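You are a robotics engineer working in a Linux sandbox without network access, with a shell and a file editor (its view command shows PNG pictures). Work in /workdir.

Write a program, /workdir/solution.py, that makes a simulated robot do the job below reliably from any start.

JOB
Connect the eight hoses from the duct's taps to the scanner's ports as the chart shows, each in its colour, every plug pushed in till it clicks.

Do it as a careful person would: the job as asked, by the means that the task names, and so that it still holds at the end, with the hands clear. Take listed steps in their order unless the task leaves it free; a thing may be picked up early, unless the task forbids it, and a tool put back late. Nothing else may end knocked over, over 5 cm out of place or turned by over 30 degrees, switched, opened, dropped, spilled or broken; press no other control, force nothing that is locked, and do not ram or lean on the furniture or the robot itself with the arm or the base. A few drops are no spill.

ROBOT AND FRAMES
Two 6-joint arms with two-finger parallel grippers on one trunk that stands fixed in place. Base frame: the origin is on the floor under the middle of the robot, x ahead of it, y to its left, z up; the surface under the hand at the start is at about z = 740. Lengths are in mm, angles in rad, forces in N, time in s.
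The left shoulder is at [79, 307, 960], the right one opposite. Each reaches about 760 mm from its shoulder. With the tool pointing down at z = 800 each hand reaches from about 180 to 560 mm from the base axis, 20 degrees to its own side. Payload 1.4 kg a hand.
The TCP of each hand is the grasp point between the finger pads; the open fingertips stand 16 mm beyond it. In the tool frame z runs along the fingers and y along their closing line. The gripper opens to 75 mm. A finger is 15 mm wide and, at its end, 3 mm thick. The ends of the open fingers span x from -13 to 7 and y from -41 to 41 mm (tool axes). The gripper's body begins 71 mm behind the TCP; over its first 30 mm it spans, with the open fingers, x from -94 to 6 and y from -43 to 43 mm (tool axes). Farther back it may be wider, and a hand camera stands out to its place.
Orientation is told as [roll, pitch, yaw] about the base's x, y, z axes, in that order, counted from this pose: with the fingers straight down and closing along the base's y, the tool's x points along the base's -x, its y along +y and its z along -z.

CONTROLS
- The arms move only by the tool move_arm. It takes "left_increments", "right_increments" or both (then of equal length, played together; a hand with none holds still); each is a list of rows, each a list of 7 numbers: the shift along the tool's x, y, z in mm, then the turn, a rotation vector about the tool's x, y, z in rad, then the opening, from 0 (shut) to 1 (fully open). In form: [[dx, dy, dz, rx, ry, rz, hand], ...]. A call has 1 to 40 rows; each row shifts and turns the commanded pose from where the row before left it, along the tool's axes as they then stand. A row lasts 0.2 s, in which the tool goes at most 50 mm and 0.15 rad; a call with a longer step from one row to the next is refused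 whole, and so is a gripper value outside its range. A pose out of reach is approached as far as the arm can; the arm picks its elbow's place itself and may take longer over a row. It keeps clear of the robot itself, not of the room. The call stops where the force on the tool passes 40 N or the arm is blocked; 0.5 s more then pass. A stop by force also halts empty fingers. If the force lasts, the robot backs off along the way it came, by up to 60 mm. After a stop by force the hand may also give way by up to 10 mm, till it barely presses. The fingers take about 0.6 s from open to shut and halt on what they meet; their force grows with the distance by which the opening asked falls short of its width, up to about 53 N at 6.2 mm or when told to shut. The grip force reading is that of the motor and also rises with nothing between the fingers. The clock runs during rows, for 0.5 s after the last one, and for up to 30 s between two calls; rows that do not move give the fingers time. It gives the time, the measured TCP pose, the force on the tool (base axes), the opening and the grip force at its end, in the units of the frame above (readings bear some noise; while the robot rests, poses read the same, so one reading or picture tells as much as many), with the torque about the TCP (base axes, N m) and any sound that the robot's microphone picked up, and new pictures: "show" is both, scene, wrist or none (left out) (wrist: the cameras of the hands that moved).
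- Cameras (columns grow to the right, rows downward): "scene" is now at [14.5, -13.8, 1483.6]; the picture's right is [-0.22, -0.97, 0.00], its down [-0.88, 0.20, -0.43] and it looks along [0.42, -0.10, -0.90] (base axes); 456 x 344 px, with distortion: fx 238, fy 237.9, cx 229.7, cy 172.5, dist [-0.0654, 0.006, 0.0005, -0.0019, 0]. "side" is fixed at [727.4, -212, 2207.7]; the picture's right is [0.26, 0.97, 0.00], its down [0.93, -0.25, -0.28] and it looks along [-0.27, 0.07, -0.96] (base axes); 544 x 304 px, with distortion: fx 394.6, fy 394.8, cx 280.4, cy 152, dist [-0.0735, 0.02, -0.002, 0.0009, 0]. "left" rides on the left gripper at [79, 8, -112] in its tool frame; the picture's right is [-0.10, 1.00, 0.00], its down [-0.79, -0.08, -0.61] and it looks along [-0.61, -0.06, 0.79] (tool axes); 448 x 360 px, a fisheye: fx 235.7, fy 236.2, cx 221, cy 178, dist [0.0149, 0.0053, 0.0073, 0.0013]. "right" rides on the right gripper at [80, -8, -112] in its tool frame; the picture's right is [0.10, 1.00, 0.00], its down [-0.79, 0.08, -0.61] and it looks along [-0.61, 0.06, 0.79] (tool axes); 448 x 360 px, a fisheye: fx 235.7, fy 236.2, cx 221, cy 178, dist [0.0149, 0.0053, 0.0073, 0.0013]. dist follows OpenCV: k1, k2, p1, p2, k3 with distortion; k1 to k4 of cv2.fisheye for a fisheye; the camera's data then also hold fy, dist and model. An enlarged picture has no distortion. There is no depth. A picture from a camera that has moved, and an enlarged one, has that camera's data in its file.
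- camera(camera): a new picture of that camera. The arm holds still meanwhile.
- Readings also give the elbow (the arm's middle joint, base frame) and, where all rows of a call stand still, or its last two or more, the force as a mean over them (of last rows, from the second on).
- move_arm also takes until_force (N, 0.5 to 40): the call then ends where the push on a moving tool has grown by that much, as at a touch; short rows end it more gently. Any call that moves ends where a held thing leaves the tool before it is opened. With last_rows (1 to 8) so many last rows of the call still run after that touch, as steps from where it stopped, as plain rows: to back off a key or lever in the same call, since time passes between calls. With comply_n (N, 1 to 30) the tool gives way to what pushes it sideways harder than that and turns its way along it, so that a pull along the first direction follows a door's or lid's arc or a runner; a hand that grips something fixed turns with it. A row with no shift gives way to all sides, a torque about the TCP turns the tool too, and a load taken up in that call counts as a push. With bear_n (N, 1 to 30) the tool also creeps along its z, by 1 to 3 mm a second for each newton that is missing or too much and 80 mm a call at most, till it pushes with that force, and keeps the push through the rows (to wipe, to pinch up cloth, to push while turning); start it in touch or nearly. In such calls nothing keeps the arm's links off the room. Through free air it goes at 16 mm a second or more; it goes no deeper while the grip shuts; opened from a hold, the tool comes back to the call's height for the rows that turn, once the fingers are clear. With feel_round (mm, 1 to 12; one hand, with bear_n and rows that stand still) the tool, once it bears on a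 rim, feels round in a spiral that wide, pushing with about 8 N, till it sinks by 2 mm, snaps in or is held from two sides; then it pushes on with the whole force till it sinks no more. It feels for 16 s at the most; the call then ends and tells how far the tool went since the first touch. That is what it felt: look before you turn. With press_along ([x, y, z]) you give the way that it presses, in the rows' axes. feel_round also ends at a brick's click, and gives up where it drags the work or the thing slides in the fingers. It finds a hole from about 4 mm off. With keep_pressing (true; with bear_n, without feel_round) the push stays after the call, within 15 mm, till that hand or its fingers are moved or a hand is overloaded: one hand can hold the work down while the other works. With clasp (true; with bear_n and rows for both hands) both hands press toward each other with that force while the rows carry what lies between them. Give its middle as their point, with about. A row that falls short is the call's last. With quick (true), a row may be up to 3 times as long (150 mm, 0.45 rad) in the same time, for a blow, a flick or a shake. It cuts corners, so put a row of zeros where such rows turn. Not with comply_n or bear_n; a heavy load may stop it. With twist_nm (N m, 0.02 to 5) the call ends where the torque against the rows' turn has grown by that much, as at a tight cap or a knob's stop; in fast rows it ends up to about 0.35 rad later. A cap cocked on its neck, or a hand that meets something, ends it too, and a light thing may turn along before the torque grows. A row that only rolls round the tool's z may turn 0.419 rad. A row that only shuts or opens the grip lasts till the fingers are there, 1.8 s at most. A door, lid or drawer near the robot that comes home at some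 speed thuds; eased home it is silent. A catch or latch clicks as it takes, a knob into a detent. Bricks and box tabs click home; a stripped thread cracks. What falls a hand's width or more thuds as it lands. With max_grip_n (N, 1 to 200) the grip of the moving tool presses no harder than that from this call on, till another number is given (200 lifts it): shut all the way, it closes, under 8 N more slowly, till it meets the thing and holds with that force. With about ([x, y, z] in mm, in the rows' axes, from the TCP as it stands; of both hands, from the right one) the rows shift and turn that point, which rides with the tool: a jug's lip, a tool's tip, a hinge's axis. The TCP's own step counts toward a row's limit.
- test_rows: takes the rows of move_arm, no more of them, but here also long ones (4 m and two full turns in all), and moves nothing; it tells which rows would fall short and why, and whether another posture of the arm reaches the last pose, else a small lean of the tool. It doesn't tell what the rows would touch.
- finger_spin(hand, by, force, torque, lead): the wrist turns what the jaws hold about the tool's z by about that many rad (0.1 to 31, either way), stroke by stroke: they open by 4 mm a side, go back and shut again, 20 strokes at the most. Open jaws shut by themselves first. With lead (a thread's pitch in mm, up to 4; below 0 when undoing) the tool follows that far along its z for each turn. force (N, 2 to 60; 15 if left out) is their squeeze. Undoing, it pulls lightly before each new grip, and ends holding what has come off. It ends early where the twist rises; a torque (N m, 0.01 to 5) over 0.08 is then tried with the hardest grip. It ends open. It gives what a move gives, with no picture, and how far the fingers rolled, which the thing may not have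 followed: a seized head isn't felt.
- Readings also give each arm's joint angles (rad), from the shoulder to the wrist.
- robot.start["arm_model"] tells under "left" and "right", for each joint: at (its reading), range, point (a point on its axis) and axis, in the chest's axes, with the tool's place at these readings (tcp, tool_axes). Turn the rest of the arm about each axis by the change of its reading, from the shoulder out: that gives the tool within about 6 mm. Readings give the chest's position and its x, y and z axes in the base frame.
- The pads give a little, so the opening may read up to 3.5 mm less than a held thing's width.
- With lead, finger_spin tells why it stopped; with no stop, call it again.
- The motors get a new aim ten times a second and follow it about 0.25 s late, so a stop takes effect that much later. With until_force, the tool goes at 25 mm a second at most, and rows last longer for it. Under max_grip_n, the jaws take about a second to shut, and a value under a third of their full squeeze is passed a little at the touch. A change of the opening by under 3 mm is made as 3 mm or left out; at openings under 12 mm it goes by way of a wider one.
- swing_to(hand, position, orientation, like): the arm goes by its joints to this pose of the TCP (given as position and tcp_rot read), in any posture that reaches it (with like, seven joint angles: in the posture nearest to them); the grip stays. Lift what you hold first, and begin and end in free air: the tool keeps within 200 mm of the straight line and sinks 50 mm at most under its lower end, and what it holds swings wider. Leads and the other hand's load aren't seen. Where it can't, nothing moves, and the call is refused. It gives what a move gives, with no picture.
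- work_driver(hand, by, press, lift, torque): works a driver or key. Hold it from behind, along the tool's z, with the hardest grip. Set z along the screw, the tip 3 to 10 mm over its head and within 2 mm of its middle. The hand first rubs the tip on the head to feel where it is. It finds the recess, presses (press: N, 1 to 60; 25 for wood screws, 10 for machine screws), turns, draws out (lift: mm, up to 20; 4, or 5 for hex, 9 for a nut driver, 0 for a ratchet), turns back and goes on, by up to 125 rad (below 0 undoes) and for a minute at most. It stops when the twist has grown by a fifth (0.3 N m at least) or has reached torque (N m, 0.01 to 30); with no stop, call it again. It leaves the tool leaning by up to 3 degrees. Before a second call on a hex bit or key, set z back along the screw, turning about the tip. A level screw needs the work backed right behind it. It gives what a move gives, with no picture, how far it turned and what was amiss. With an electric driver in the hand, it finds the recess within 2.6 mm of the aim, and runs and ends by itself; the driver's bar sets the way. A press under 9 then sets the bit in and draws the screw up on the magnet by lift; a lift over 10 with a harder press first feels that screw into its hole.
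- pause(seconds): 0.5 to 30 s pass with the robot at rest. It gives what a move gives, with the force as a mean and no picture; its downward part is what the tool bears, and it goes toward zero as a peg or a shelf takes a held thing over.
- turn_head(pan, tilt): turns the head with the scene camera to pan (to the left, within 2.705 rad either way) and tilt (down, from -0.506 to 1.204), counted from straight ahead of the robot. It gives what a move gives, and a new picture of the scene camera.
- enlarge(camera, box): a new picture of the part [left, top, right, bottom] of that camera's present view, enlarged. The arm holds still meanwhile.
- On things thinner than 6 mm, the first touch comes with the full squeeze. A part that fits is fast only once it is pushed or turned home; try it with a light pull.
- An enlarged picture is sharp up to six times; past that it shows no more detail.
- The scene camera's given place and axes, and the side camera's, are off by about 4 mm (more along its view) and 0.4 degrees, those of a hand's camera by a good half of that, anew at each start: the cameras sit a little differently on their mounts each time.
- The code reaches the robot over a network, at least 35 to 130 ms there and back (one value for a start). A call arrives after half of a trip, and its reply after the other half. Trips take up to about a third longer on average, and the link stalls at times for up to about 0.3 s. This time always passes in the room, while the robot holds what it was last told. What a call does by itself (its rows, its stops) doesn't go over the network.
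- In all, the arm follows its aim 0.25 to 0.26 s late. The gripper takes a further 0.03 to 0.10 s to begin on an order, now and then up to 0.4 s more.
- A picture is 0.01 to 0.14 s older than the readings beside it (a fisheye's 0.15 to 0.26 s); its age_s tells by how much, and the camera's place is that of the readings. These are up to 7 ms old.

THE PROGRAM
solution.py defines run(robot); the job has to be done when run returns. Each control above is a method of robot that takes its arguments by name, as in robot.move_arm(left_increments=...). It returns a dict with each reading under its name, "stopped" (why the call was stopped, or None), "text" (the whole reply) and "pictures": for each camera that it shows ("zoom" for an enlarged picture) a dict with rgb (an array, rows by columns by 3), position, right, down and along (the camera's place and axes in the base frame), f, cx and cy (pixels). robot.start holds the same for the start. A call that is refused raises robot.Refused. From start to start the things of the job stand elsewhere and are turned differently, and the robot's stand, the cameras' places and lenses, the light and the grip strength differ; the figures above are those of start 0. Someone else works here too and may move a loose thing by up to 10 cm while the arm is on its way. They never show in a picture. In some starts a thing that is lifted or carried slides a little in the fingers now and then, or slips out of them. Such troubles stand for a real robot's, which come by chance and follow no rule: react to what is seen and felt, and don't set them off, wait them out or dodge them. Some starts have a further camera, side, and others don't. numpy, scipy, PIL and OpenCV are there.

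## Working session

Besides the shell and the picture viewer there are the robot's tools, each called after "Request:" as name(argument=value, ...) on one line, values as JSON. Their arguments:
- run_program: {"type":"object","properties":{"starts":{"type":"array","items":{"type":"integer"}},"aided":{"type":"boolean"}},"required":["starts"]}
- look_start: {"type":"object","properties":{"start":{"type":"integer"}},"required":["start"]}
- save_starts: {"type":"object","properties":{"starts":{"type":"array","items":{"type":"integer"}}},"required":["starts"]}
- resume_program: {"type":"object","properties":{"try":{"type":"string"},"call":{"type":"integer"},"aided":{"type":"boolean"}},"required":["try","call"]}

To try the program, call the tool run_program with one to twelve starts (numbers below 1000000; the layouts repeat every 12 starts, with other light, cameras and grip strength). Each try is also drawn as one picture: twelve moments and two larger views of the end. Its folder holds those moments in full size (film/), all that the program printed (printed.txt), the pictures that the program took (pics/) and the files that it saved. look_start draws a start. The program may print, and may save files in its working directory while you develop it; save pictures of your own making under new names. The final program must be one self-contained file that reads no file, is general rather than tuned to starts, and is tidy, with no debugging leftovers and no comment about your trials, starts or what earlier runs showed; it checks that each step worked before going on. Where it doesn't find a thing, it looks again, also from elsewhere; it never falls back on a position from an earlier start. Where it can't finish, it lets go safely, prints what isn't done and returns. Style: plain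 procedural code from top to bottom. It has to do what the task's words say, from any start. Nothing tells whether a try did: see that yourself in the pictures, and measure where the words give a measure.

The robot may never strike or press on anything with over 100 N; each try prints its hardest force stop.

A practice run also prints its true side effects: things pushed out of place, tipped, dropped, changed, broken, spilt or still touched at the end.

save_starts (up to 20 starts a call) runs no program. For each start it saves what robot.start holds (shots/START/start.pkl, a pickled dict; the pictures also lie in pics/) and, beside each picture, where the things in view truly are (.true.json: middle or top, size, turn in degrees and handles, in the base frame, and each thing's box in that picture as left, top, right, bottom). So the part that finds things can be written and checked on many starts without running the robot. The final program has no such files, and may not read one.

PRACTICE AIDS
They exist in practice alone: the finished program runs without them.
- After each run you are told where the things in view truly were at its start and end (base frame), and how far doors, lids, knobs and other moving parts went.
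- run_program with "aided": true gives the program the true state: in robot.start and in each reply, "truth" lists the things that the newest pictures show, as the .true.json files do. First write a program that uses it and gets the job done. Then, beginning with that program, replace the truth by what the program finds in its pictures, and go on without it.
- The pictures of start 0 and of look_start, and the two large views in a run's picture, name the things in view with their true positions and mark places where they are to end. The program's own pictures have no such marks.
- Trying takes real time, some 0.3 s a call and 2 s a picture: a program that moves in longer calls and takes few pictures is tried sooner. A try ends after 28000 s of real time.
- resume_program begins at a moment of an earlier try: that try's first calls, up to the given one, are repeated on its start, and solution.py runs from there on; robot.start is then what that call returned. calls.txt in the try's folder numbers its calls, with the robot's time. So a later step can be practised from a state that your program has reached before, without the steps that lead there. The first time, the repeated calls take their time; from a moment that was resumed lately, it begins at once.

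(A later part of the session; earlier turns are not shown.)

View /workdir/tmp/m.png

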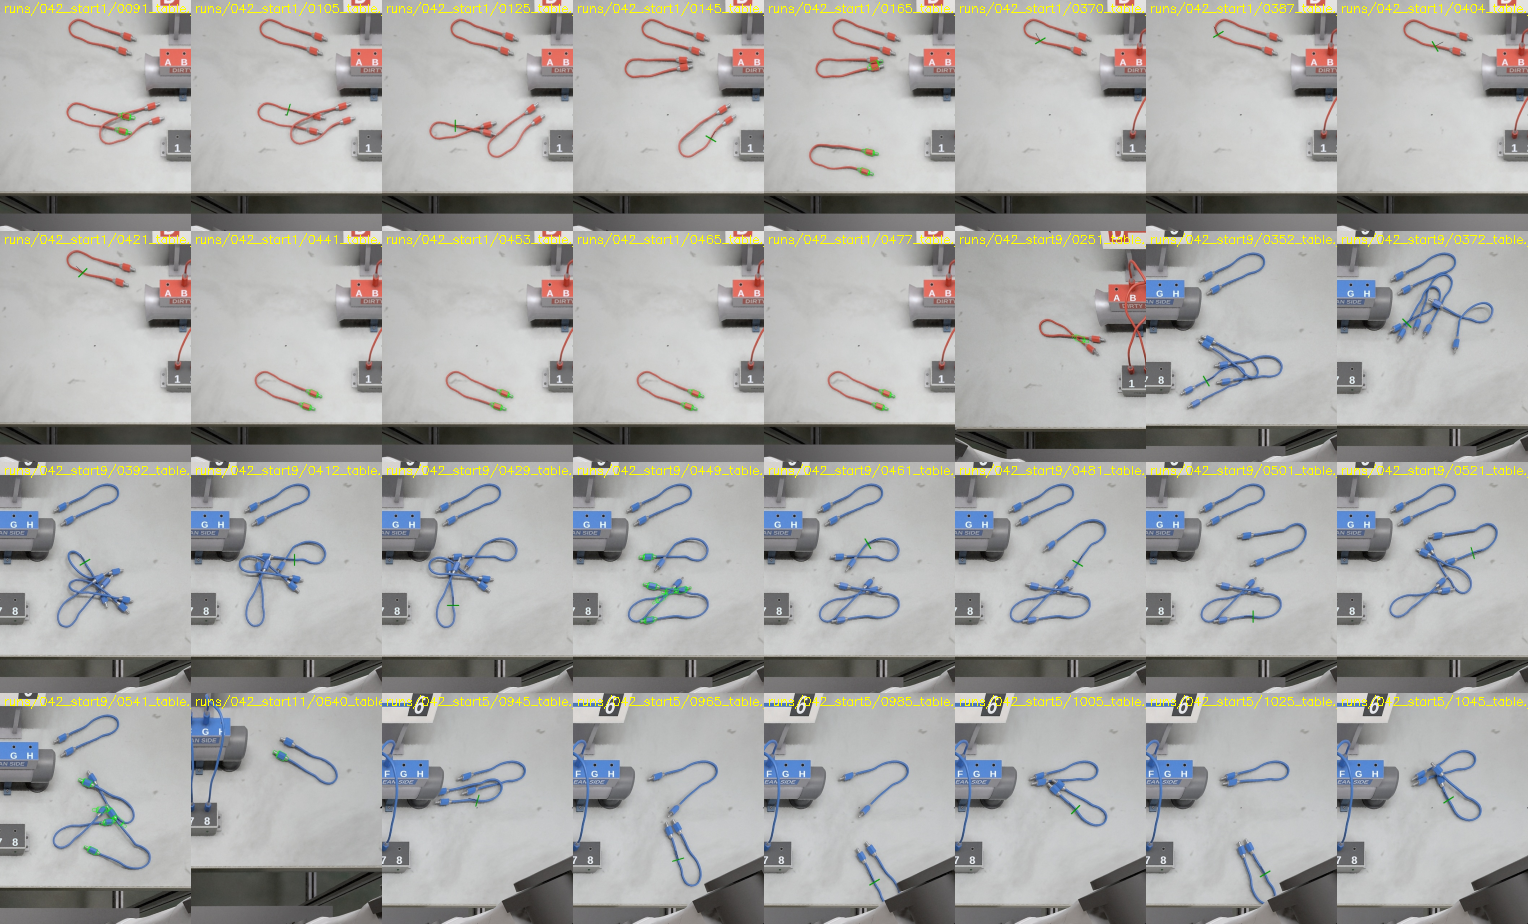

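```bash
cd /workdir; wc -l src/*; cat src/p1_geom.py src/p2_motion.py
```

```text
   66 src/dev.py
  134 src/p1_geom.py
  287 src/p2_motion.py
  142 src/p3_rig.py
  195 src/p4_plugs.py
   72 src/p5_plates.py
  178 src/p6_grips.py
  282 src/p7_table.py
  265 src/p8_insert.py
   94 src/p9_main.py
 1715 total
"""Connects the eight test hoses from the duct's taps to the scanner's ports.

The head camera finds the rig and reads the chart. One hand picks a hose up by a plug, the other
takes the plug that hangs down, and each hand aims its plug by its own camera and pushes it home.
Lengths are in mm, angles in rad unless a name or comment says degrees.
"""
import itertools

import cv2
import numpy as np
from scipy.optimize import linear_sum_assignment
from scipy.spatial.transform import Rotation

SIDE = {"left": 1, "right": -1}
OTHER = {"left": "right", "right": "left"}
UP = np.array([0.0, 0.0, 1.0])
TABLE = 740.0

# The rig, in its own frame: origin on the table under the middle of the port row, x toward the duct.
PORTS = {str(i + 1): np.array([0.0, 147.0 - 42 * i, 40.0]) for i in range(8)}
TAPS = {name: np.array([168.0, y, 108.0])
        for name, y in zip("ABCDEFGH", (175, 135, 95, 55, -55, -95, -135, -175))}
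HOLES = {**PORTS, **TAPS}
# The flat tops that hold the holes: the holes' names and the bounds in x and y.
PLATES = {"scanner": ("12345678", (-42, 16, -171, 171)),
          "red": ("ABCD", (138.5, 178, 39, 191)),
          "blue": ("EFGH", (138.5, 178, -191, -39))}


# ---------------------------------------------------------------- geometry

def unit(v):
    v = np.asarray(v, float)
    return v / np.linalg.norm(v)


def turn(vector):
    """Rotation matrix of a rotation vector."""
    return cv2.Rodrigues(np.asarray(vector, float))[0]


def turn_vector(matrix):
    return Rotation.from_matrix(matrix).as_rotvec()


def turn_onto(a, b):
    """The smallest rotation that takes direction a to direction b."""
    axis = np.cross(a, b)
    return turn(axis / max(np.linalg.norm(axis), 1e-9) * np.arctan2(np.linalg.norm(axis), np.dot(a, b)))


def angle_between(a, b):
    """In degrees."""
    return np.degrees(np.arctan2(np.linalg.norm(np.cross(a, b)), np.dot(a, b)))


def level(degrees):
    """The horizontal direction with this bearing."""
    return np.array([np.cos(np.radians(degrees)), np.sin(np.radians(degrees)), 0.0])


def tool_axes(heading, tilt):
    """Tool axes with the fingers leaning by tilt toward heading (degrees); the camera is on the other side."""
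    return turn(UP * np.radians(heading)) @ turn([0, -np.radians(tilt), 0]) @ np.diag([-1.0, 1.0, -1.0])


def camera_axes(pic):
    return np.array([pic["right"], pic["down"], pic["along"]], float).T


def project(pic, points):
    """Pixels at which a picture shows these points."""
    c = (np.asarray(points, float) - np.asarray(pic["position"], float)) @ camera_axes(pic)
    k = pic.get("dist")
    if pic.get("model") == "fisheye":
        r = np.maximum(np.hypot(c[..., 0], c[..., 1]), 1e-9)
        t = np.arctan2(r, c[..., 2])
        scale = t * (1 + k[0] * t**2 + k[1] * t**4 + k[2] * t**6 + k[3] * t**8) / r
        x, y = c[..., 0] * scale, c[..., 1] * scale
    else:
        depth = np.maximum(c[..., 2], 1e-3)
        x, y = c[..., 0] / depth, c[..., 1] / depth
        if k is not None:
            r2 = np.minimum(x * x + y * y, 3.0)
            radial = 1 + k[0] * r2 + k[1] * r2**2 + k[4] * r2**3
            x, y = (x * radial + 2 * k[2] * x * y + k[3] * (r2 + 2 * x * x),
                    y * radial + 2 * k[3] * x * y + k[2] * (r2 + 2 * y * y))
    return np.stack([pic["f"] * x + pic["cx"], pic.get("fy", pic["f"]) * y + pic["cy"]], -1)


def sight_line(pic, pixel):
    """Direction in which an enlarged (undistorted) picture looks at this pixel."""
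    x, y = (pixel[0] - pic["cx"]) / pic["f"], (pixel[1] - pic["cy"]) / pic.get("fy", pic["f"])
    return unit(camera_axes(pic) @ [x, y, 1.0])


def sample(image, pixels):
    """The image's values at these pixels (rows by columns by 2); zero outside."""
    pixels = np.clip(pixels, -9999, 9999).astype(np.float32)
    return cv2.remap(image.astype(np.float32), pixels[..., 0], pixels[..., 1], cv2.INTER_LINEAR)


def grid(bounds, step, z):
    """Points of a level plane; rows run along x and columns along y."""
    x, y = np.meshgrid(np.arange(bounds[0], bounds[1] + step / 2, step),
                       np.arange(bounds[2], bounds[3] + step / 2, step), indexing="ij")
    return np.stack([x, y, np.full_like(x, z, dtype=float)], -1)


def placed(frame, points):
    """Points given in a frame (origin, axes), in the base frame."""
    return frame[0] + np.asarray(points, float) @ frame[1].T


def solve(residuals, x, scale, pull, rounds=10):
    """Gauss-Newton from x. Residuals well over scale count for little; pull draws x toward zero."""
    for _ in range(rounds):
        here = residuals(x)
        slopes = np.array([(residuals(x + d) - here) / 0.02 for d in np.eye(len(x)) * 0.02])
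        weighted = slopes / (1 + (here / scale)**2) / len(here)
        step = np.linalg.solve(weighted @ slopes.T + pull**2 * np.eye(len(x)), weighted @ here + pull**2 * x)
        x = x - step / max(abs(step).max(), 1)
        if abs(step).max() < 0.01:
            break
    return x


def blur(image, sigma):
    return cv2.GaussianBlur(image, (0, 0), sigma)


def disc(diameter):
    return cv2.getStructuringElement(cv2.MORPH_ELLIPSE, (diameter, diameter))


# ---------------------------------------------------------------- the arms

# Joints, in this order: bearing, shoulder, elbow bend, wrist pitch, wrist yaw, roll.
LOW = np.array([-2.5, -1.53, 0.15, -1.53, -1.53, -2.05])
HIGH = np.array([2.5, 2.05, 2.81, 1.53, 1.53, 2.05])
UPPER_ARM, FOREARM, WRIST_LINK, WRIST_TO_TCP = 263.9, 252.1, 74.0, np.array([44.0, 0.0, 166.3])
STIFFNESS = np.array([80.0, 80.0, 80.0, 10.0, 10.0, 10.0])          # N m per rad
FRICTION = np.array([0.0045, 0.009, 0.008, 0.010, 0.006, 0.006])    # lead at which a joint starts to move

LINK = {}     # the robot and its newest readings
STATE = {}    # what the program has commanded and found out


class Trouble(Exception):
    """A step has failed."""


def call(control, **arguments):
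    try:
        reply = getattr(LINK["robot"], control)(**arguments)
    except LINK["robot"].Refused as refusal:
        raise Trouble(f"{control} was refused: {refusal}") from None
    dev_call(control, arguments, reply)  # DEV
    if "left_position" in reply:
        LINK["readings"] = reply
    return reply


def reading(hand, name):
    return LINK["readings"][f"{hand}_{name}"]


def pose(hand):
    """The measured place and axes of the tool."""
    axes = Rotation.from_euler("xyz", reading(hand, "tcp_rot")).as_matrix() @ np.diag([-1.0, 1.0, -1.0])
    return np.array(reading(hand, "position"), float), axes


def arm_base(hand):
    return np.array([60.0, 300.0 * SIDE[hand], 960.0])


def arm_pose(hand, q):
    """The tool's place and axes at these joint angles."""
    ahead = level(np.degrees(q[0]))
    pitch = q[1] + q[2] + q[3] + 0.24
    upper, fore, link, normal = (np.sin(a) * ahead + np.cos(a) * UP
                                 for a in (q[1], q[1] + q[2], pitch, pitch - np.pi / 2))
    z = np.cos(q[4]) * link + np.sin(q[4]) * np.array([-ahead[1], ahead[0], 0.0])
    x = -turn(-z * q[5]) @ normal
    axes = np.column_stack([x, np.cross(z, x), z])
    wrist = arm_base(hand) + 20 * ahead + UPPER_ARM * upper + FOREARM * fore + WRIST_LINK * link
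    return wrist + axes @ WRIST_TO_TCP, axes


def arm_joints(hand, position, axes):
    """The joint angles for a tool pose; out of reach, the elbow comes out straight."""
    wrist = position - axes @ WRIST_TO_TCP - arm_base(hand)
    bearing = np.arctan2(wrist[1], wrist[0])
    ahead = level(np.degrees(bearing))
    z = axes[:, 2]
    pitch = np.arctan2(z @ ahead, z[2]) % (2 * np.pi)
    out, high = wrist @ ahead - 20 - WRIST_LINK * np.sin(pitch), wrist[2] - WRIST_LINK * np.cos(pitch)
    bend = np.arccos(np.clip((out**2 + high**2 - UPPER_ARM**2 - FOREARM**2) / (2 * UPPER_ARM * FOREARM), -1, 1))
    shoulder = np.arctan2(out, high) - np.arctan2(FOREARM * np.sin(bend), UPPER_ARM + FOREARM * np.cos(bend))
    normal = np.sin(pitch) * UP - np.cos(pitch) * ahead
    yaw = np.arcsin(np.clip(z[1] * ahead[0] - z[0] * ahead[1], -1, 1))
    roll = np.arctan2(-normal @ axes[:, 1], -normal @ axes[:, 0])
    return np.array([bearing, shoulder, bend, pitch - shoulder - bend - 0.24, yaw, roll])


def joints(hand):
    return arm_joints(hand, *pose(hand))


def slack(hand, position, axes):
    """How far the nearest joint is from its limit in this pose; below zero it is out of reach."""
    q = arm_joints(hand, position, axes)
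    return min((q - LOW).min(), (HIGH - q).min())


def jacobian(hand, q, point):
    """How a point that rides with the tool moves, in mm per rad of each joint (3 by 6)."""
    position, axes = arm_pose(hand, q)
    local = axes.T @ (point - position)
    return np.column_stack([(placed(arm_pose(hand, q + d), local) - point) / 1e-4 for d in np.eye(6) * 1e-4])


def rows_between(hand, before, after, count):
    """So many rows of move_arm that lead the commanded joints from one aim to the next."""
    poses = [arm_pose(hand, q) for q in np.linspace(before, after, count + 1)]
    return [[*map(float, r0.T @ (p1 - p0)), *map(float, turn_vector(r0.T @ r1)), STATE["opening"][hand]]
            for (p0, r0), (p1, r1) in zip(poses, poses[1:])]


def play(aims, **options):
    """Leads the commanded joints of one or both hands through lists of aims, one row each if they are near."""
    rows = {hand: [] for hand in aims}
    longest = np.array([44, 0.135]) * (3 if options.get("quick") else 1)
    for k in range(len(next(iter(aims.values())))):
        for count in itertools.count(1):
            steps = {hand: rows_between(hand, ([STATE["aim"][hand]] + aims[hand])[k], aims[hand][k], count) for hand in aims}
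            if (np.linalg.norm(np.array(list(steps.values()))[..., :6].reshape(-1, 2, 3), axis=2) <= longest).all():
                break
        rows = {hand: rows[hand] + steps[hand] for hand in aims}
    for first in range(0, len(next(iter(rows.values()))), 40):
        reply = call("move_arm", **{f"{hand}_increments": rows[hand][first:first + 40] for hand in aims}, **options)
        if reply["stopped"]:
            STATE["aim"] = {hand: joints(hand) for hand in SIDE}
            return reply
        if "out of reach" in reply["text"]:
            STATE["aim"].update({hand: joints(hand) + STATE["sag"][hand] for hand in aims})
            return {**reply, "stopped": "out of reach"}
    STATE["aim"].update({hand: aims[hand][-1] for hand in aims})
    return reply


def move(goals, speed=170.0, **options):
    """Moves hands straight to their goals (place, axes), each joint's command leading by its friction and sag."""
    if min(slack(hand, *goal) for hand, goal in goals.items()) < 0:
        raise Trouble("a place is out of reach")
    starts = {hand: pose(hand) for hand in goals}
    turns = {hand: turn_vector(starts[hand][1].T @ goals[hand][1]) for hand in goals}
    length = max(max(np.linalg.norm(goals[hand][0] - starts[hand][0]), 300 * np.linalg.norm(turns[hand]))
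                 for hand in goals)
    shares = np.linspace(0, 1, int(length / (0.2 * speed)) + 2)
    aims, begins, ways = {}, {}, {}
    for hand, (position, axes) in starts.items():
        path = np.array([arm_joints(hand, position + s * (goals[hand][0] - position), axes @ turn(s * turns[hand]))
                         for s in shares])
        if (path[1:] < LOW).any() or (path[1:] > HIGH).any() or abs(np.diff(path, axis=0)).max() > 0.5:
            path = np.linspace(path[0], path[-1], len(shares))
        way = np.clip(np.diff(path, axis=0) / 0.001, -1, 1)
        aims[hand] = list(np.clip(path[1:] + STATE["sag"][hand] + way * FRICTION, LOW, HIGH))
        aims[hand] += aims[hand][-1:] * 2
        begins[hand], ways[hand] = path[0], way[-1]
    reply = play(aims, **options)
    for hand in goals:
        if not reply["stopped"]:
            note_sag(hand, begins[hand], ways[hand])
        dev_move(hand, goals[hand])  # DEV
    return reply


def note_sag(hand, before, way):
    """Learns from a move by how much the joints rest off their command, friction aside."""
    q = joints(hand)
    lag = STATE["aim"][hand] - q
    sag = STATE["sag"][hand]
    moved = (abs(q - before) > 0.003) & (abs(way) == 1)
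    sag = np.where(moved, sag + 0.7 * (lag - way * FRICTION - sag), np.clip(sag, lag - FRICTION, lag + FRICTION))
    STATE["sag"][hand] = np.clip(sag, -0.03, 0.03)


def grip(hand, opening):
    """Sets the fingers' opening (mm) and returns the width that they come to."""
    STATE["opening"][hand] = opening / 75
    play({hand: [STATE["aim"][hand]]})
    return reading(hand, "grip_width")


def arm_bearing(hand, position):
    """The bearing (degrees) of a place from the arm's base."""
    away = position - arm_base(hand)
    return np.degrees(np.arctan2(away[1], away[0]))


def in_line(hand, position, tilt, roll=0.0):
    """A pose in which the tool leans away from the arm's base by tilt and is rolled clockwise by roll (degrees)."""
    position = np.array(position, float)
    return position, tool_axes(arm_bearing(hand, position), tilt) @ turn(UP * np.radians(roll))


def rise(hand, height):
    """The pose straight above the present one, as near to this height as the arm reaches."""
    position, axes = pose(hand)
    lifts = [lift for lift in np.arange(height - position[2], 0, -10) if slack(hand, position + UP * lift, axes) > 0.05]
    return position + UP * max(lifts, default=0.0), axes


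def park(*hands):
    """Takes hands up and out to their sides, out of the head camera's view, and gives them a known command."""
    homes = {hand: in_line(hand, (190, 560 * SIDE[hand], 1020), 15) for hand in hands}
    homes = {hand: home for hand, home in homes.items() if np.linalg.norm(home[0] - pose(hand)[0]) > 20}
    lifts = {hand: rise(hand, 1010) for hand in homes if pose(hand)[0][2] < 980}
    for goals in (lifts, homes):
        if goals:
            move(goals, 220)
    for hand, (position, axes) in homes.items():
        angles = Rotation.from_matrix(axes @ np.diag([-1.0, 1.0, -1.0])).as_euler("xyz")
        call("swing_to", hand=hand, position=position.tolist(), orientation=angles.tolist())
        STATE["aim"][hand] = arm_joints(hand, position, axes)
        STATE["sag"][hand] = np.zeros(6)
        log("  parked", hand, np.round(1000 * (STATE["aim"][hand] - joints(hand))))  # DEV


# ---------------------------------------------------------------- taking pictures

def turn_head(pan, tilt):
    STATE["head"] = call("turn_head", pan=float(pan), tilt=float(tilt))["pictures"]["scene"]
    return balanced("scene", STATE["head"])


def balanced(camera, pic):
    """A picture without its camera's colour cast and mounting error."""
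    shift = pose(camera)[1] @ STATE["mount error"][camera] if camera in SIDE else 0.0
    return {**pic, "rgb": pic["rgb"] * STATE["gains"][camera], "position": np.array(pic["position"], float) + shift}


def hand_camera(hand):
    """The hand camera's data where the hand now is, without a picture."""
    position, axes = pose(hand)
    lens, place, mount = STATE["mount"][hand]
    right, down, along = (axes @ mount).T
    return {**lens, "position": position + axes @ (place + STATE["mount error"][hand]),
            "right": right, "down": down, "along": along}


def close_up(camera, points, margin=0.0):
    """An enlarged picture that holds these points with a margin (mm) round them."""
    view = STATE["head"] if camera == "scene" else hand_camera(camera)
    full = np.array(view["rgb"].shape[1::-1], float)
    shape = full / full[0] if camera == "scene" else np.ones(2)
    points = np.reshape(points, (-1, 1, 3)) + margin * np.r_[camera_axes(view).T[:2], -camera_axes(view).T[:2]]
    pixels = np.clip(project(view, points.reshape(-1, 3)), 0, full)
    size = shape * min(max(full[0] / 6, *(np.ptp(pixels, axis=0) / shape)), (full / shape).min())
    corner = np.clip((pixels.min(0) + pixels.max(0) - size) / 2, 0, full - size)
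    reply = call("enlarge", camera=camera, box=[int(v) for v in (*corner, *(corner + size))])
    return balanced(camera, reply["pictures"]["zoom"])


def note_cast(camera, pic):
    """Takes the light parts of a picture, which are mostly table, for grey."""
    pixels = pic["rgb"].reshape(-1, 3).astype(np.float32)
    light = pixels[(pixels.sum(1) >= np.percentile(pixels.sum(1), 50)) & (pixels.max(1) < 250)]
    grey = np.median(light / light.mean(1, keepdims=True), axis=0) if len(light) > 100 else np.ones(3)
    STATE["gains"][camera] = STATE["gains"][camera] / np.clip(grey, 0.8, 1.2).astype(np.float32)


def calibrate(hand):
    """Finds where a hand's camera truly sits from its view of the open fingertips against the table."""
    tool, tip = pose(hand), np.array([5.0, 39.5, 16.0])
    pic = close_up(hand, placed(tool, [tip, tip * (1, -1, 1)]), 19)
    note_cast(hand, pic)
    wedge = np.ones((70, 70), np.float32)
    cv2.fillPoly(wedge, [np.array([[45, 15], [53, 17], [62, 57], [61, 70], [3, 70], [39, 18]])], 0)
    window = tip + grid((-15, 15, -15, 15), 0.2, 0)[..., :2] @ [[-0.82, 0, -0.57], [0, -1, 0]] + (-4, 2, -3)
    across, sums = [], []
    for side in ((1, 1, 1), (1, -1, 1)):
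        bright = sample(pic["rgb"].max(axis=2), project(pic, placed(tool, window * side)))
        dark = np.percentile(bright[bright > 0], 12)
        cell, score = peak(cv2.matchTemplate(np.clip(bright, dark, 1.5 * dark + 20), blur(wedge, 1.5),
                                             cv2.TM_CCOEFF_NORMED))
        if score < 0.6:
            return False
        seen = placed(tool, sample(window, (cell[::-1] + (45, 15))[None, None])[0, 0] * side)
        ray = tool[1].T @ unit(seen - pic["position"])
        across.append(np.eye(3) - np.outer(ray, ray))
        sums.append(across[-1] @ (tip * side))
    error = np.linalg.solve(sum(across), sum(sums)) - STATE["mount"][hand][1]
    log("mount", hand, error, STATE["gains"][hand])  # DEV
    if np.linalg.norm(error) < 10:
        STATE["mount error"][hand] = error
    return np.linalg.norm(error) < 10


def begin(robot):
    """Takes the robot over and calibrates its cameras."""
    LINK.update(robot=robot, readings=robot.start)
    STATE.update({"aim": {}, "sag": {}, "opening": {}, "mount": {}, "mount error": {}, "held": {},
                  "gains": {camera: np.ones(3, np.float32) for camera in ("scene", *SIDE)},
                  "hole offset": {hand: 8 * UP for hand in SIDE}, "done": [], "failed at": [], "fixed": False})
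    note_cast("scene", robot.start["pictures"]["scene"])
    for hand in SIDE:
        position, axes = pose(hand)
        pic = robot.start["pictures"][hand]
        STATE["aim"][hand] = joints(hand)
        STATE["sag"][hand] = np.zeros(6)
        STATE["opening"][hand] = 1.0
        STATE["mount"][hand] = (pic, axes.T @ (pic["position"] - position), axes.T @ camera_axes(pic))
        STATE["mount error"][hand] = np.zeros(3)
    hands = list(SIDE)
    for x, y in ((340, 430), (300, 480), (380, 400)):
        if hands:
            move({hand: in_line(hand, (x, y * SIDE[hand], 950), 0) for hand in hands})
        hands = [hand for hand in hands if not calibrate(hand)]
```

```bash
cd /workdir; cat src/p6_grips.py src/p9_main.py
```

```text
# ---------------------------------------------------------------- holding plugs

# In the tool's frame: the camera's line of sight to the fingertips, the way a held pin points, and where
# the middle of a plug comes to sit when it is taken from the table or in the air.
SIGHT = unit([-79.0, 0.0, 112.0])
PIN_WAY = unit([np.sin(np.radians(54)), 0.0, np.cos(np.radians(54))])
TABLE_GRIP = 7.0 * PIN_WAY + 11.8 * SIGHT
AIR_GRIP = 7.6 * PIN_WAY + 9.8 * SIGHT
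STEEP_WAY, STEEP_GRIP = unit([np.sin(np.radians(26)), 0.0, np.cos(np.radians(26))]), np.array([-1.5, 0.0, 11.0])
# Ways to hand a hose over: how far the holding hand is turned, the taking hand's heading (both in degrees),
# and how far ahead of the robot the free plug hangs.
HANDOVERS = ((-15, 90, 345), (78, 34, 430), (0, 62, 400), (48, 50, 410))
HANGING_HEIGHT, SHOWING_HEIGHT = 1025.0, 1295.0


def held_plug(hand):
    """The held plug's frame in the base frame."""
    tool, held = pose(hand), STATE["held"][hand]
    return placed(tool, held[0]), tool[1] @ held[1]


def note_held(hand, plug):
    position, axes = pose(hand)
    STATE["held"][hand] = axes.T @ (plug[0] - position), axes.T @ plug[1]


def grips(hand):
    """Whether the shut fingers have anything between them, if only the hose."""
    return STATE["opening"][hand] == 0 and reading(hand, "grip_width") > 0.8


def holds(hand):
    """Whether a plug is still between the fingers."""
    if hand in STATE["held"] and not 11.0 < reading(hand, "grip_width") < 17.0:
        log("LOST", hand, reading(hand, "grip_width"))  # DEV
        del STATE["held"][hand]
    return hand in STATE["held"]


def carry(goals, speed=170.0):
    """Moves hands and checks that they get there with what they hold."""
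    holding = [hand for hand in SIDE if holds(hand)]
    if move(goals, speed)["stopped"]:
        raise Trouble("an arm was held up")
    if not all([holds(hand) for hand in holding]):
        raise Trouble("a plug slipped out")


def inspect(hand, colour, pic=None):
    """Measures how the plug sits in the fingers; with a picture given, the last measure is kept to if it fits."""
    plug, quality = held_plug(hand), 0.0
    if pic is not None:
        plug, quality = refine_plug(pic, plug, [1, 1, 1, 2, 1.5, 1.5])
        log("  track", hand, quality)  # DEV
    if quality < 0.55:
        pic = close_up(hand, placed(held_plug(hand), [TIP, -0.8 * TIP]), 8)
        plug = held_plug(hand)
        guesses = [(plug[0] + plug[1][:, 0] * shift, plug[1]) for shift in range(-9, 10, 3)]
        plug, misfit = fit_plug(coloured(pic, colour, plug[0]), guesses, [4, 4, 0.1, 0.1, 0.1, 1])
        plug, quality = sharpened(pic, plug, (-7, -3.5, 0, 3.5, 7), (-12, 0, 12))
        dev_plug("held", hand, pic, plug, misfit, quality)  # DEV
        if misfit > 0.4:
            raise Trouble("the plug does not show between the fingers")
    note_held(hand, plug)


def grip_fault(hand):
    """How far the grip is from one that can push the plug home; up to 1 will do."""
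    middle, axes = STATE["held"][hand]
    pin = axes[:, 0]
    lean = np.degrees(np.arctan2(pin[0], pin[2]))
    past_tips = (middle - (5, 0, 16)) @ pin
    return max(abs(lean - 53) / 10, abs(pin[1]) / 0.15, abs(past_tips + 6) / 5, abs(middle @ SIGHT - 9) / 7.5)


def close_on(hand, plug):
    """Shuts the fingers on a plug, which they centre and straighten, and checks the hold."""
    note_held(hand, plug)
    middle, axes = STATE["held"][hand]
    STATE["held"][hand] = middle * (1, 0, 1), turn_onto(axes[:, 0], axes[:, 0] * (1, 0, 1)) @ axes
    grip(hand, 0)
    if not holds(hand):
        raise Trouble("the fingers did not close on the plug")


def taking_pose(hand, plug, heading, lean_back=0.0):
    """The tool pose that takes a hanging plug from the hand's own side; leaning back (degrees) clears the hose."""
    pin = turn([0, np.radians(lean_back), 0]) @ PIN_WAY
    axes = plug_axes(plug[1][:, 0], level(-heading * SIDE[hand])) @ plug_axes(pin, SIGHT).T
    return plug[0] - axes @ AIR_GRIP, axes


def showing_pose(hand, turned, ahead):
    """The pose in which a hand, rolled on its side, lets the free plug hang about so far ahead of the robot."""
    axes = tool_axes((turned - 72) * SIDE[hand], 82) @ turn(UP * np.radians(90 * SIDE[hand]))
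    return (ahead, 0, SHOWING_HEIGHT) + 90 * level((turned + 20) * SIDE[hand]), axes


def find_hanging(hand, colour, expected, reach):
    pic = close_up(hand, expected, 0.75 * reach + 28)
    found = hanging_plugs(coloured(pic, colour, expected), expected, reach)
    if not found:
        return None
    plug, misfit = min(found, key=lambda fit: fit[1] + np.linalg.norm(fit[0][0] - expected) / 2000)
    quality = 0  # DEV
    if reach < 50:
        plug, quality = sharpened(pic, plug, leans=(-8, 8))
    dev_plug("hanging", hand, pic, plug, misfit, quality)  # DEV
    return plug


def spot_hanging(hand, colour, turned, heading, ahead):
    """Has the other hand show its hose, lets the swinging die down and finds the free plug from a distance."""
    expected = np.array([ahead, 0.0, HANGING_HEIGHT])
    STATE["opening"][hand] = 1.0
    for shift in (0 * UP, -40 * UP, 70 * UP):
        position, axes = taking_pose(hand, (expected + shift, plug_axes(-UP, level(0))), heading)
        carry({OTHER[hand]: showing_pose(OTHER[hand], turned, ahead), hand: (position - 140 * axes @ SIGHT, axes)})
        call("pause", seconds=4)
        plug = find_hanging(hand, colour, expected, 130)
        if plug is not None:
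            log("  hangs at", (plug[0] - expected).round(), turned, heading)  # DEV
            return plug[0], plug_axes(-UP, level(0))
    raise Trouble("the hanging plug is not in view")


def close_in(hand, colour, plug, heading):
    """Brings the open fingers round a hanging plug and returns its frame; None if the hose keeps it away from them."""
    lean_back = 0.0
    for standoff in (60, 24, 0, 0, 0, 0, 0, 0):
        position, axes = taking_pose(hand, plug, heading, lean_back)
        STATE["opening"][hand] = 1.0 if standoff > 30 else 42 / 75
        tool = position - standoff * axes @ SIGHT, axes
        if not reaches(hand, position, axes, 0.02) or move({hand: tool}, 100 if standoff else 60)["stopped"]:
            return None
        expected = plug[0]
        plug = find_hanging(hand, colour, expected, 25 + standoff / 3) or find_hanging(hand, colour, expected, 70)
        if plug is None:
            return None
        off, pin = pose(hand)[1].T @ (plug[0] - pose(hand)[0]) - AIR_GRIP, pose(hand)[1].T @ plug[1][:, 0]
        if standoff < 30 and off @ SIGHT > standoff + 24:
            return None
        if standoff:
            continue
        if abs(off @ PIN_WAY) < 2.6 and -5 < off @ SIGHT < 3.5 and abs(off[1]) < 7 and angle_between(pin, PIN_WAY) < 7.5:
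            return plug
        if off @ SIGHT >= 3.5:
            lean_back = min(lean_back + 2, 6)
        call("pause", seconds=1.5)
    return None


def take_hanging(hand, colour):
    """Takes the plug that hangs under the other hand; if the hose's bend is in the way, it is met from another side."""
    for turned, heading, ahead in HANDOVERS:
        for _ in range(2):
            plug = close_in(hand, colour, spot_hanging(hand, colour, turned, heading, ahead), heading)
            if plug is not None:
                close_on(hand, plug)
                inspect(hand, colour)
                if grip_fault(hand) < 0.95:
                    return
                log("NOTE poor grip %.2f" % grip_fault(hand))  # DEV
            relax(hand, opening=60)
            position, axes = pose(hand)
            carry({hand: (position - 80 * unit(axes @ SIGHT * (1, 1, 0)), axes)})
            if plug is None:
                break
    raise Trouble("the hanging plug does not come between the fingers")


def hand_back(hand):
    """Leaves a hose to the other hand, letting go of the plug near where it is going to hang."""
    turned, _, ahead = HANDOVERS[0]
    carry({OTHER[hand]: showing_pose(OTHER[hand], turned, ahead),
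           hand: upright(hand, -75 * SIDE[hand], np.array([ahead, 15 * SIDE[hand], HANGING_HEIGHT]))})
    let_go(hand)

# ---------------------------------------------------------------- the job

def side_by_side(near, height):
    """Carries both plugs, pins down, to in front of the robot; the near hand's is the farther out."""
    carry({hand: upright(hand, -50 * SIDE[hand], np.array([430 if hand == near else 370, 95 * SIDE[hand], height]))
           for hand in SIDE})


def secure(near, colour):
    """Gets both plugs of one hose into the two hands, each in a grip that can push it home."""
    for _ in range(9):
        holding = [hand for hand in SIDE if holds(hand)]
        if not holding:
            pick_up(near, colour)
        elif len(holding) == 1:
            take_hanging(OTHER[holding[0]], colour)
        else:
            side_by_side(near, 1020)
            for hand in SIDE:
                inspect(hand, colour)
            worst = max(SIDE, key=grip_fault)
            log("faults", [round(grip_fault(hand), 2) for hand in SIDE])  # DEV
            if grip_fault(worst) <= 1:
                return
            hand_back(worst)
    raise Trouble("the plugs do not sit well in the fingers")


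def connect(near, tap, port, colour):
    """Connects one hose. Both pins are entered before either is pushed home, so that till then all can be undone."""
    holes = {near: tap, OTHER[near]: port}
    secure(near, colour)
    dev_checkpoint()  # DEV
    for heights in ((130, 170), (55, 55)):
        carry({hand: hover(hand, name, height) for (hand, name), height in zip(holes.items(), heights)})
    entered = {hand: enter(hand, name, colour) for hand, name in holes.items()}
    STATE["fixed"] = True
    for hand, name in holes.items():
        seat(hand, name, colour, entered[hand])
        let_go(hand)
        if hand == near:
            position, axes = pose(hand)
            move({hand: (position + 60 * UP + 40 * level(90 * SIDE[hand]), axes)})
    STATE["fixed"] = False
    STATE["done"].append((tap, port, colour))


def recover(near, keep):
    """After a failed step: frees the hands, except that one which holds a plug may keep it."""
    if STATE["fixed"]:
        STATE["fixed"] = False
        return let_go(*[hand for hand in SIDE if STATE["opening"][hand] == 0])
    holding = [hand for hand in (near, OTHER[near]) if holds(hand)]
    aloft = holding or [hand for hand in (near, OTHER[near]) if grips(hand) and pose(hand)[0][2] > TABLE + 45][:1]
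    for hand in SIDE:
        if hand not in aloft and STATE["opening"][hand] == 0:
            relax(hand, opening=40)
    move({hand: rise(hand, max(pose(hand)[0][2], 1040 if aloft else 900)) for hand in SIDE}, 100)
    if aloft and not (holding and keep):
        if len(aloft) == 2:
            hand_back(aloft[1])
        park(OTHER[aloft[0]])
        lay_down(aloft[0])


def work_on(tap, port, colour):
    """Tries to connect one hose, beginning anew when a step fails; ends with both hands free."""
    near = "left" if TAPS[tap][1] > 0 else "right"
    for attempt in range(10):
        give_up = attempt > 7 or STATE["fixed"]
        try:
            if attempt:
                recover(near, keep=attempt % 3 and not give_up)
            if not give_up:
                log("======", (tap, port, colour)); dev_checkpoint()  # DEV
                connect(near, tap, port, colour)
            return
        except Trouble as trouble:
            log("TROUBLE", trouble)  # DEV
            print(f"{colour} hose from {tap} to {port}: {trouble}")


def run(robot):
    if not dev_restore(robot):  # DEV
        begin(robot)
        park(*SIDE)
        STATE["chart"] = sorted(study_rig(), key=lambda row: (row[2] != "red", abs(TAPS[row[0]][1])))
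    for row in STATE["chart"]:
        if row not in STATE["done"]:
            work_on(*row)
    park(*SIDE)
    print(len(STATE["done"]), "done")
    turn_head(0, 0.95); dev_image("end", overlay(close_up("scene", placed(STATE["frame"]["scanner"], np.r_[SCANNER, DUCT]), 20)))
```

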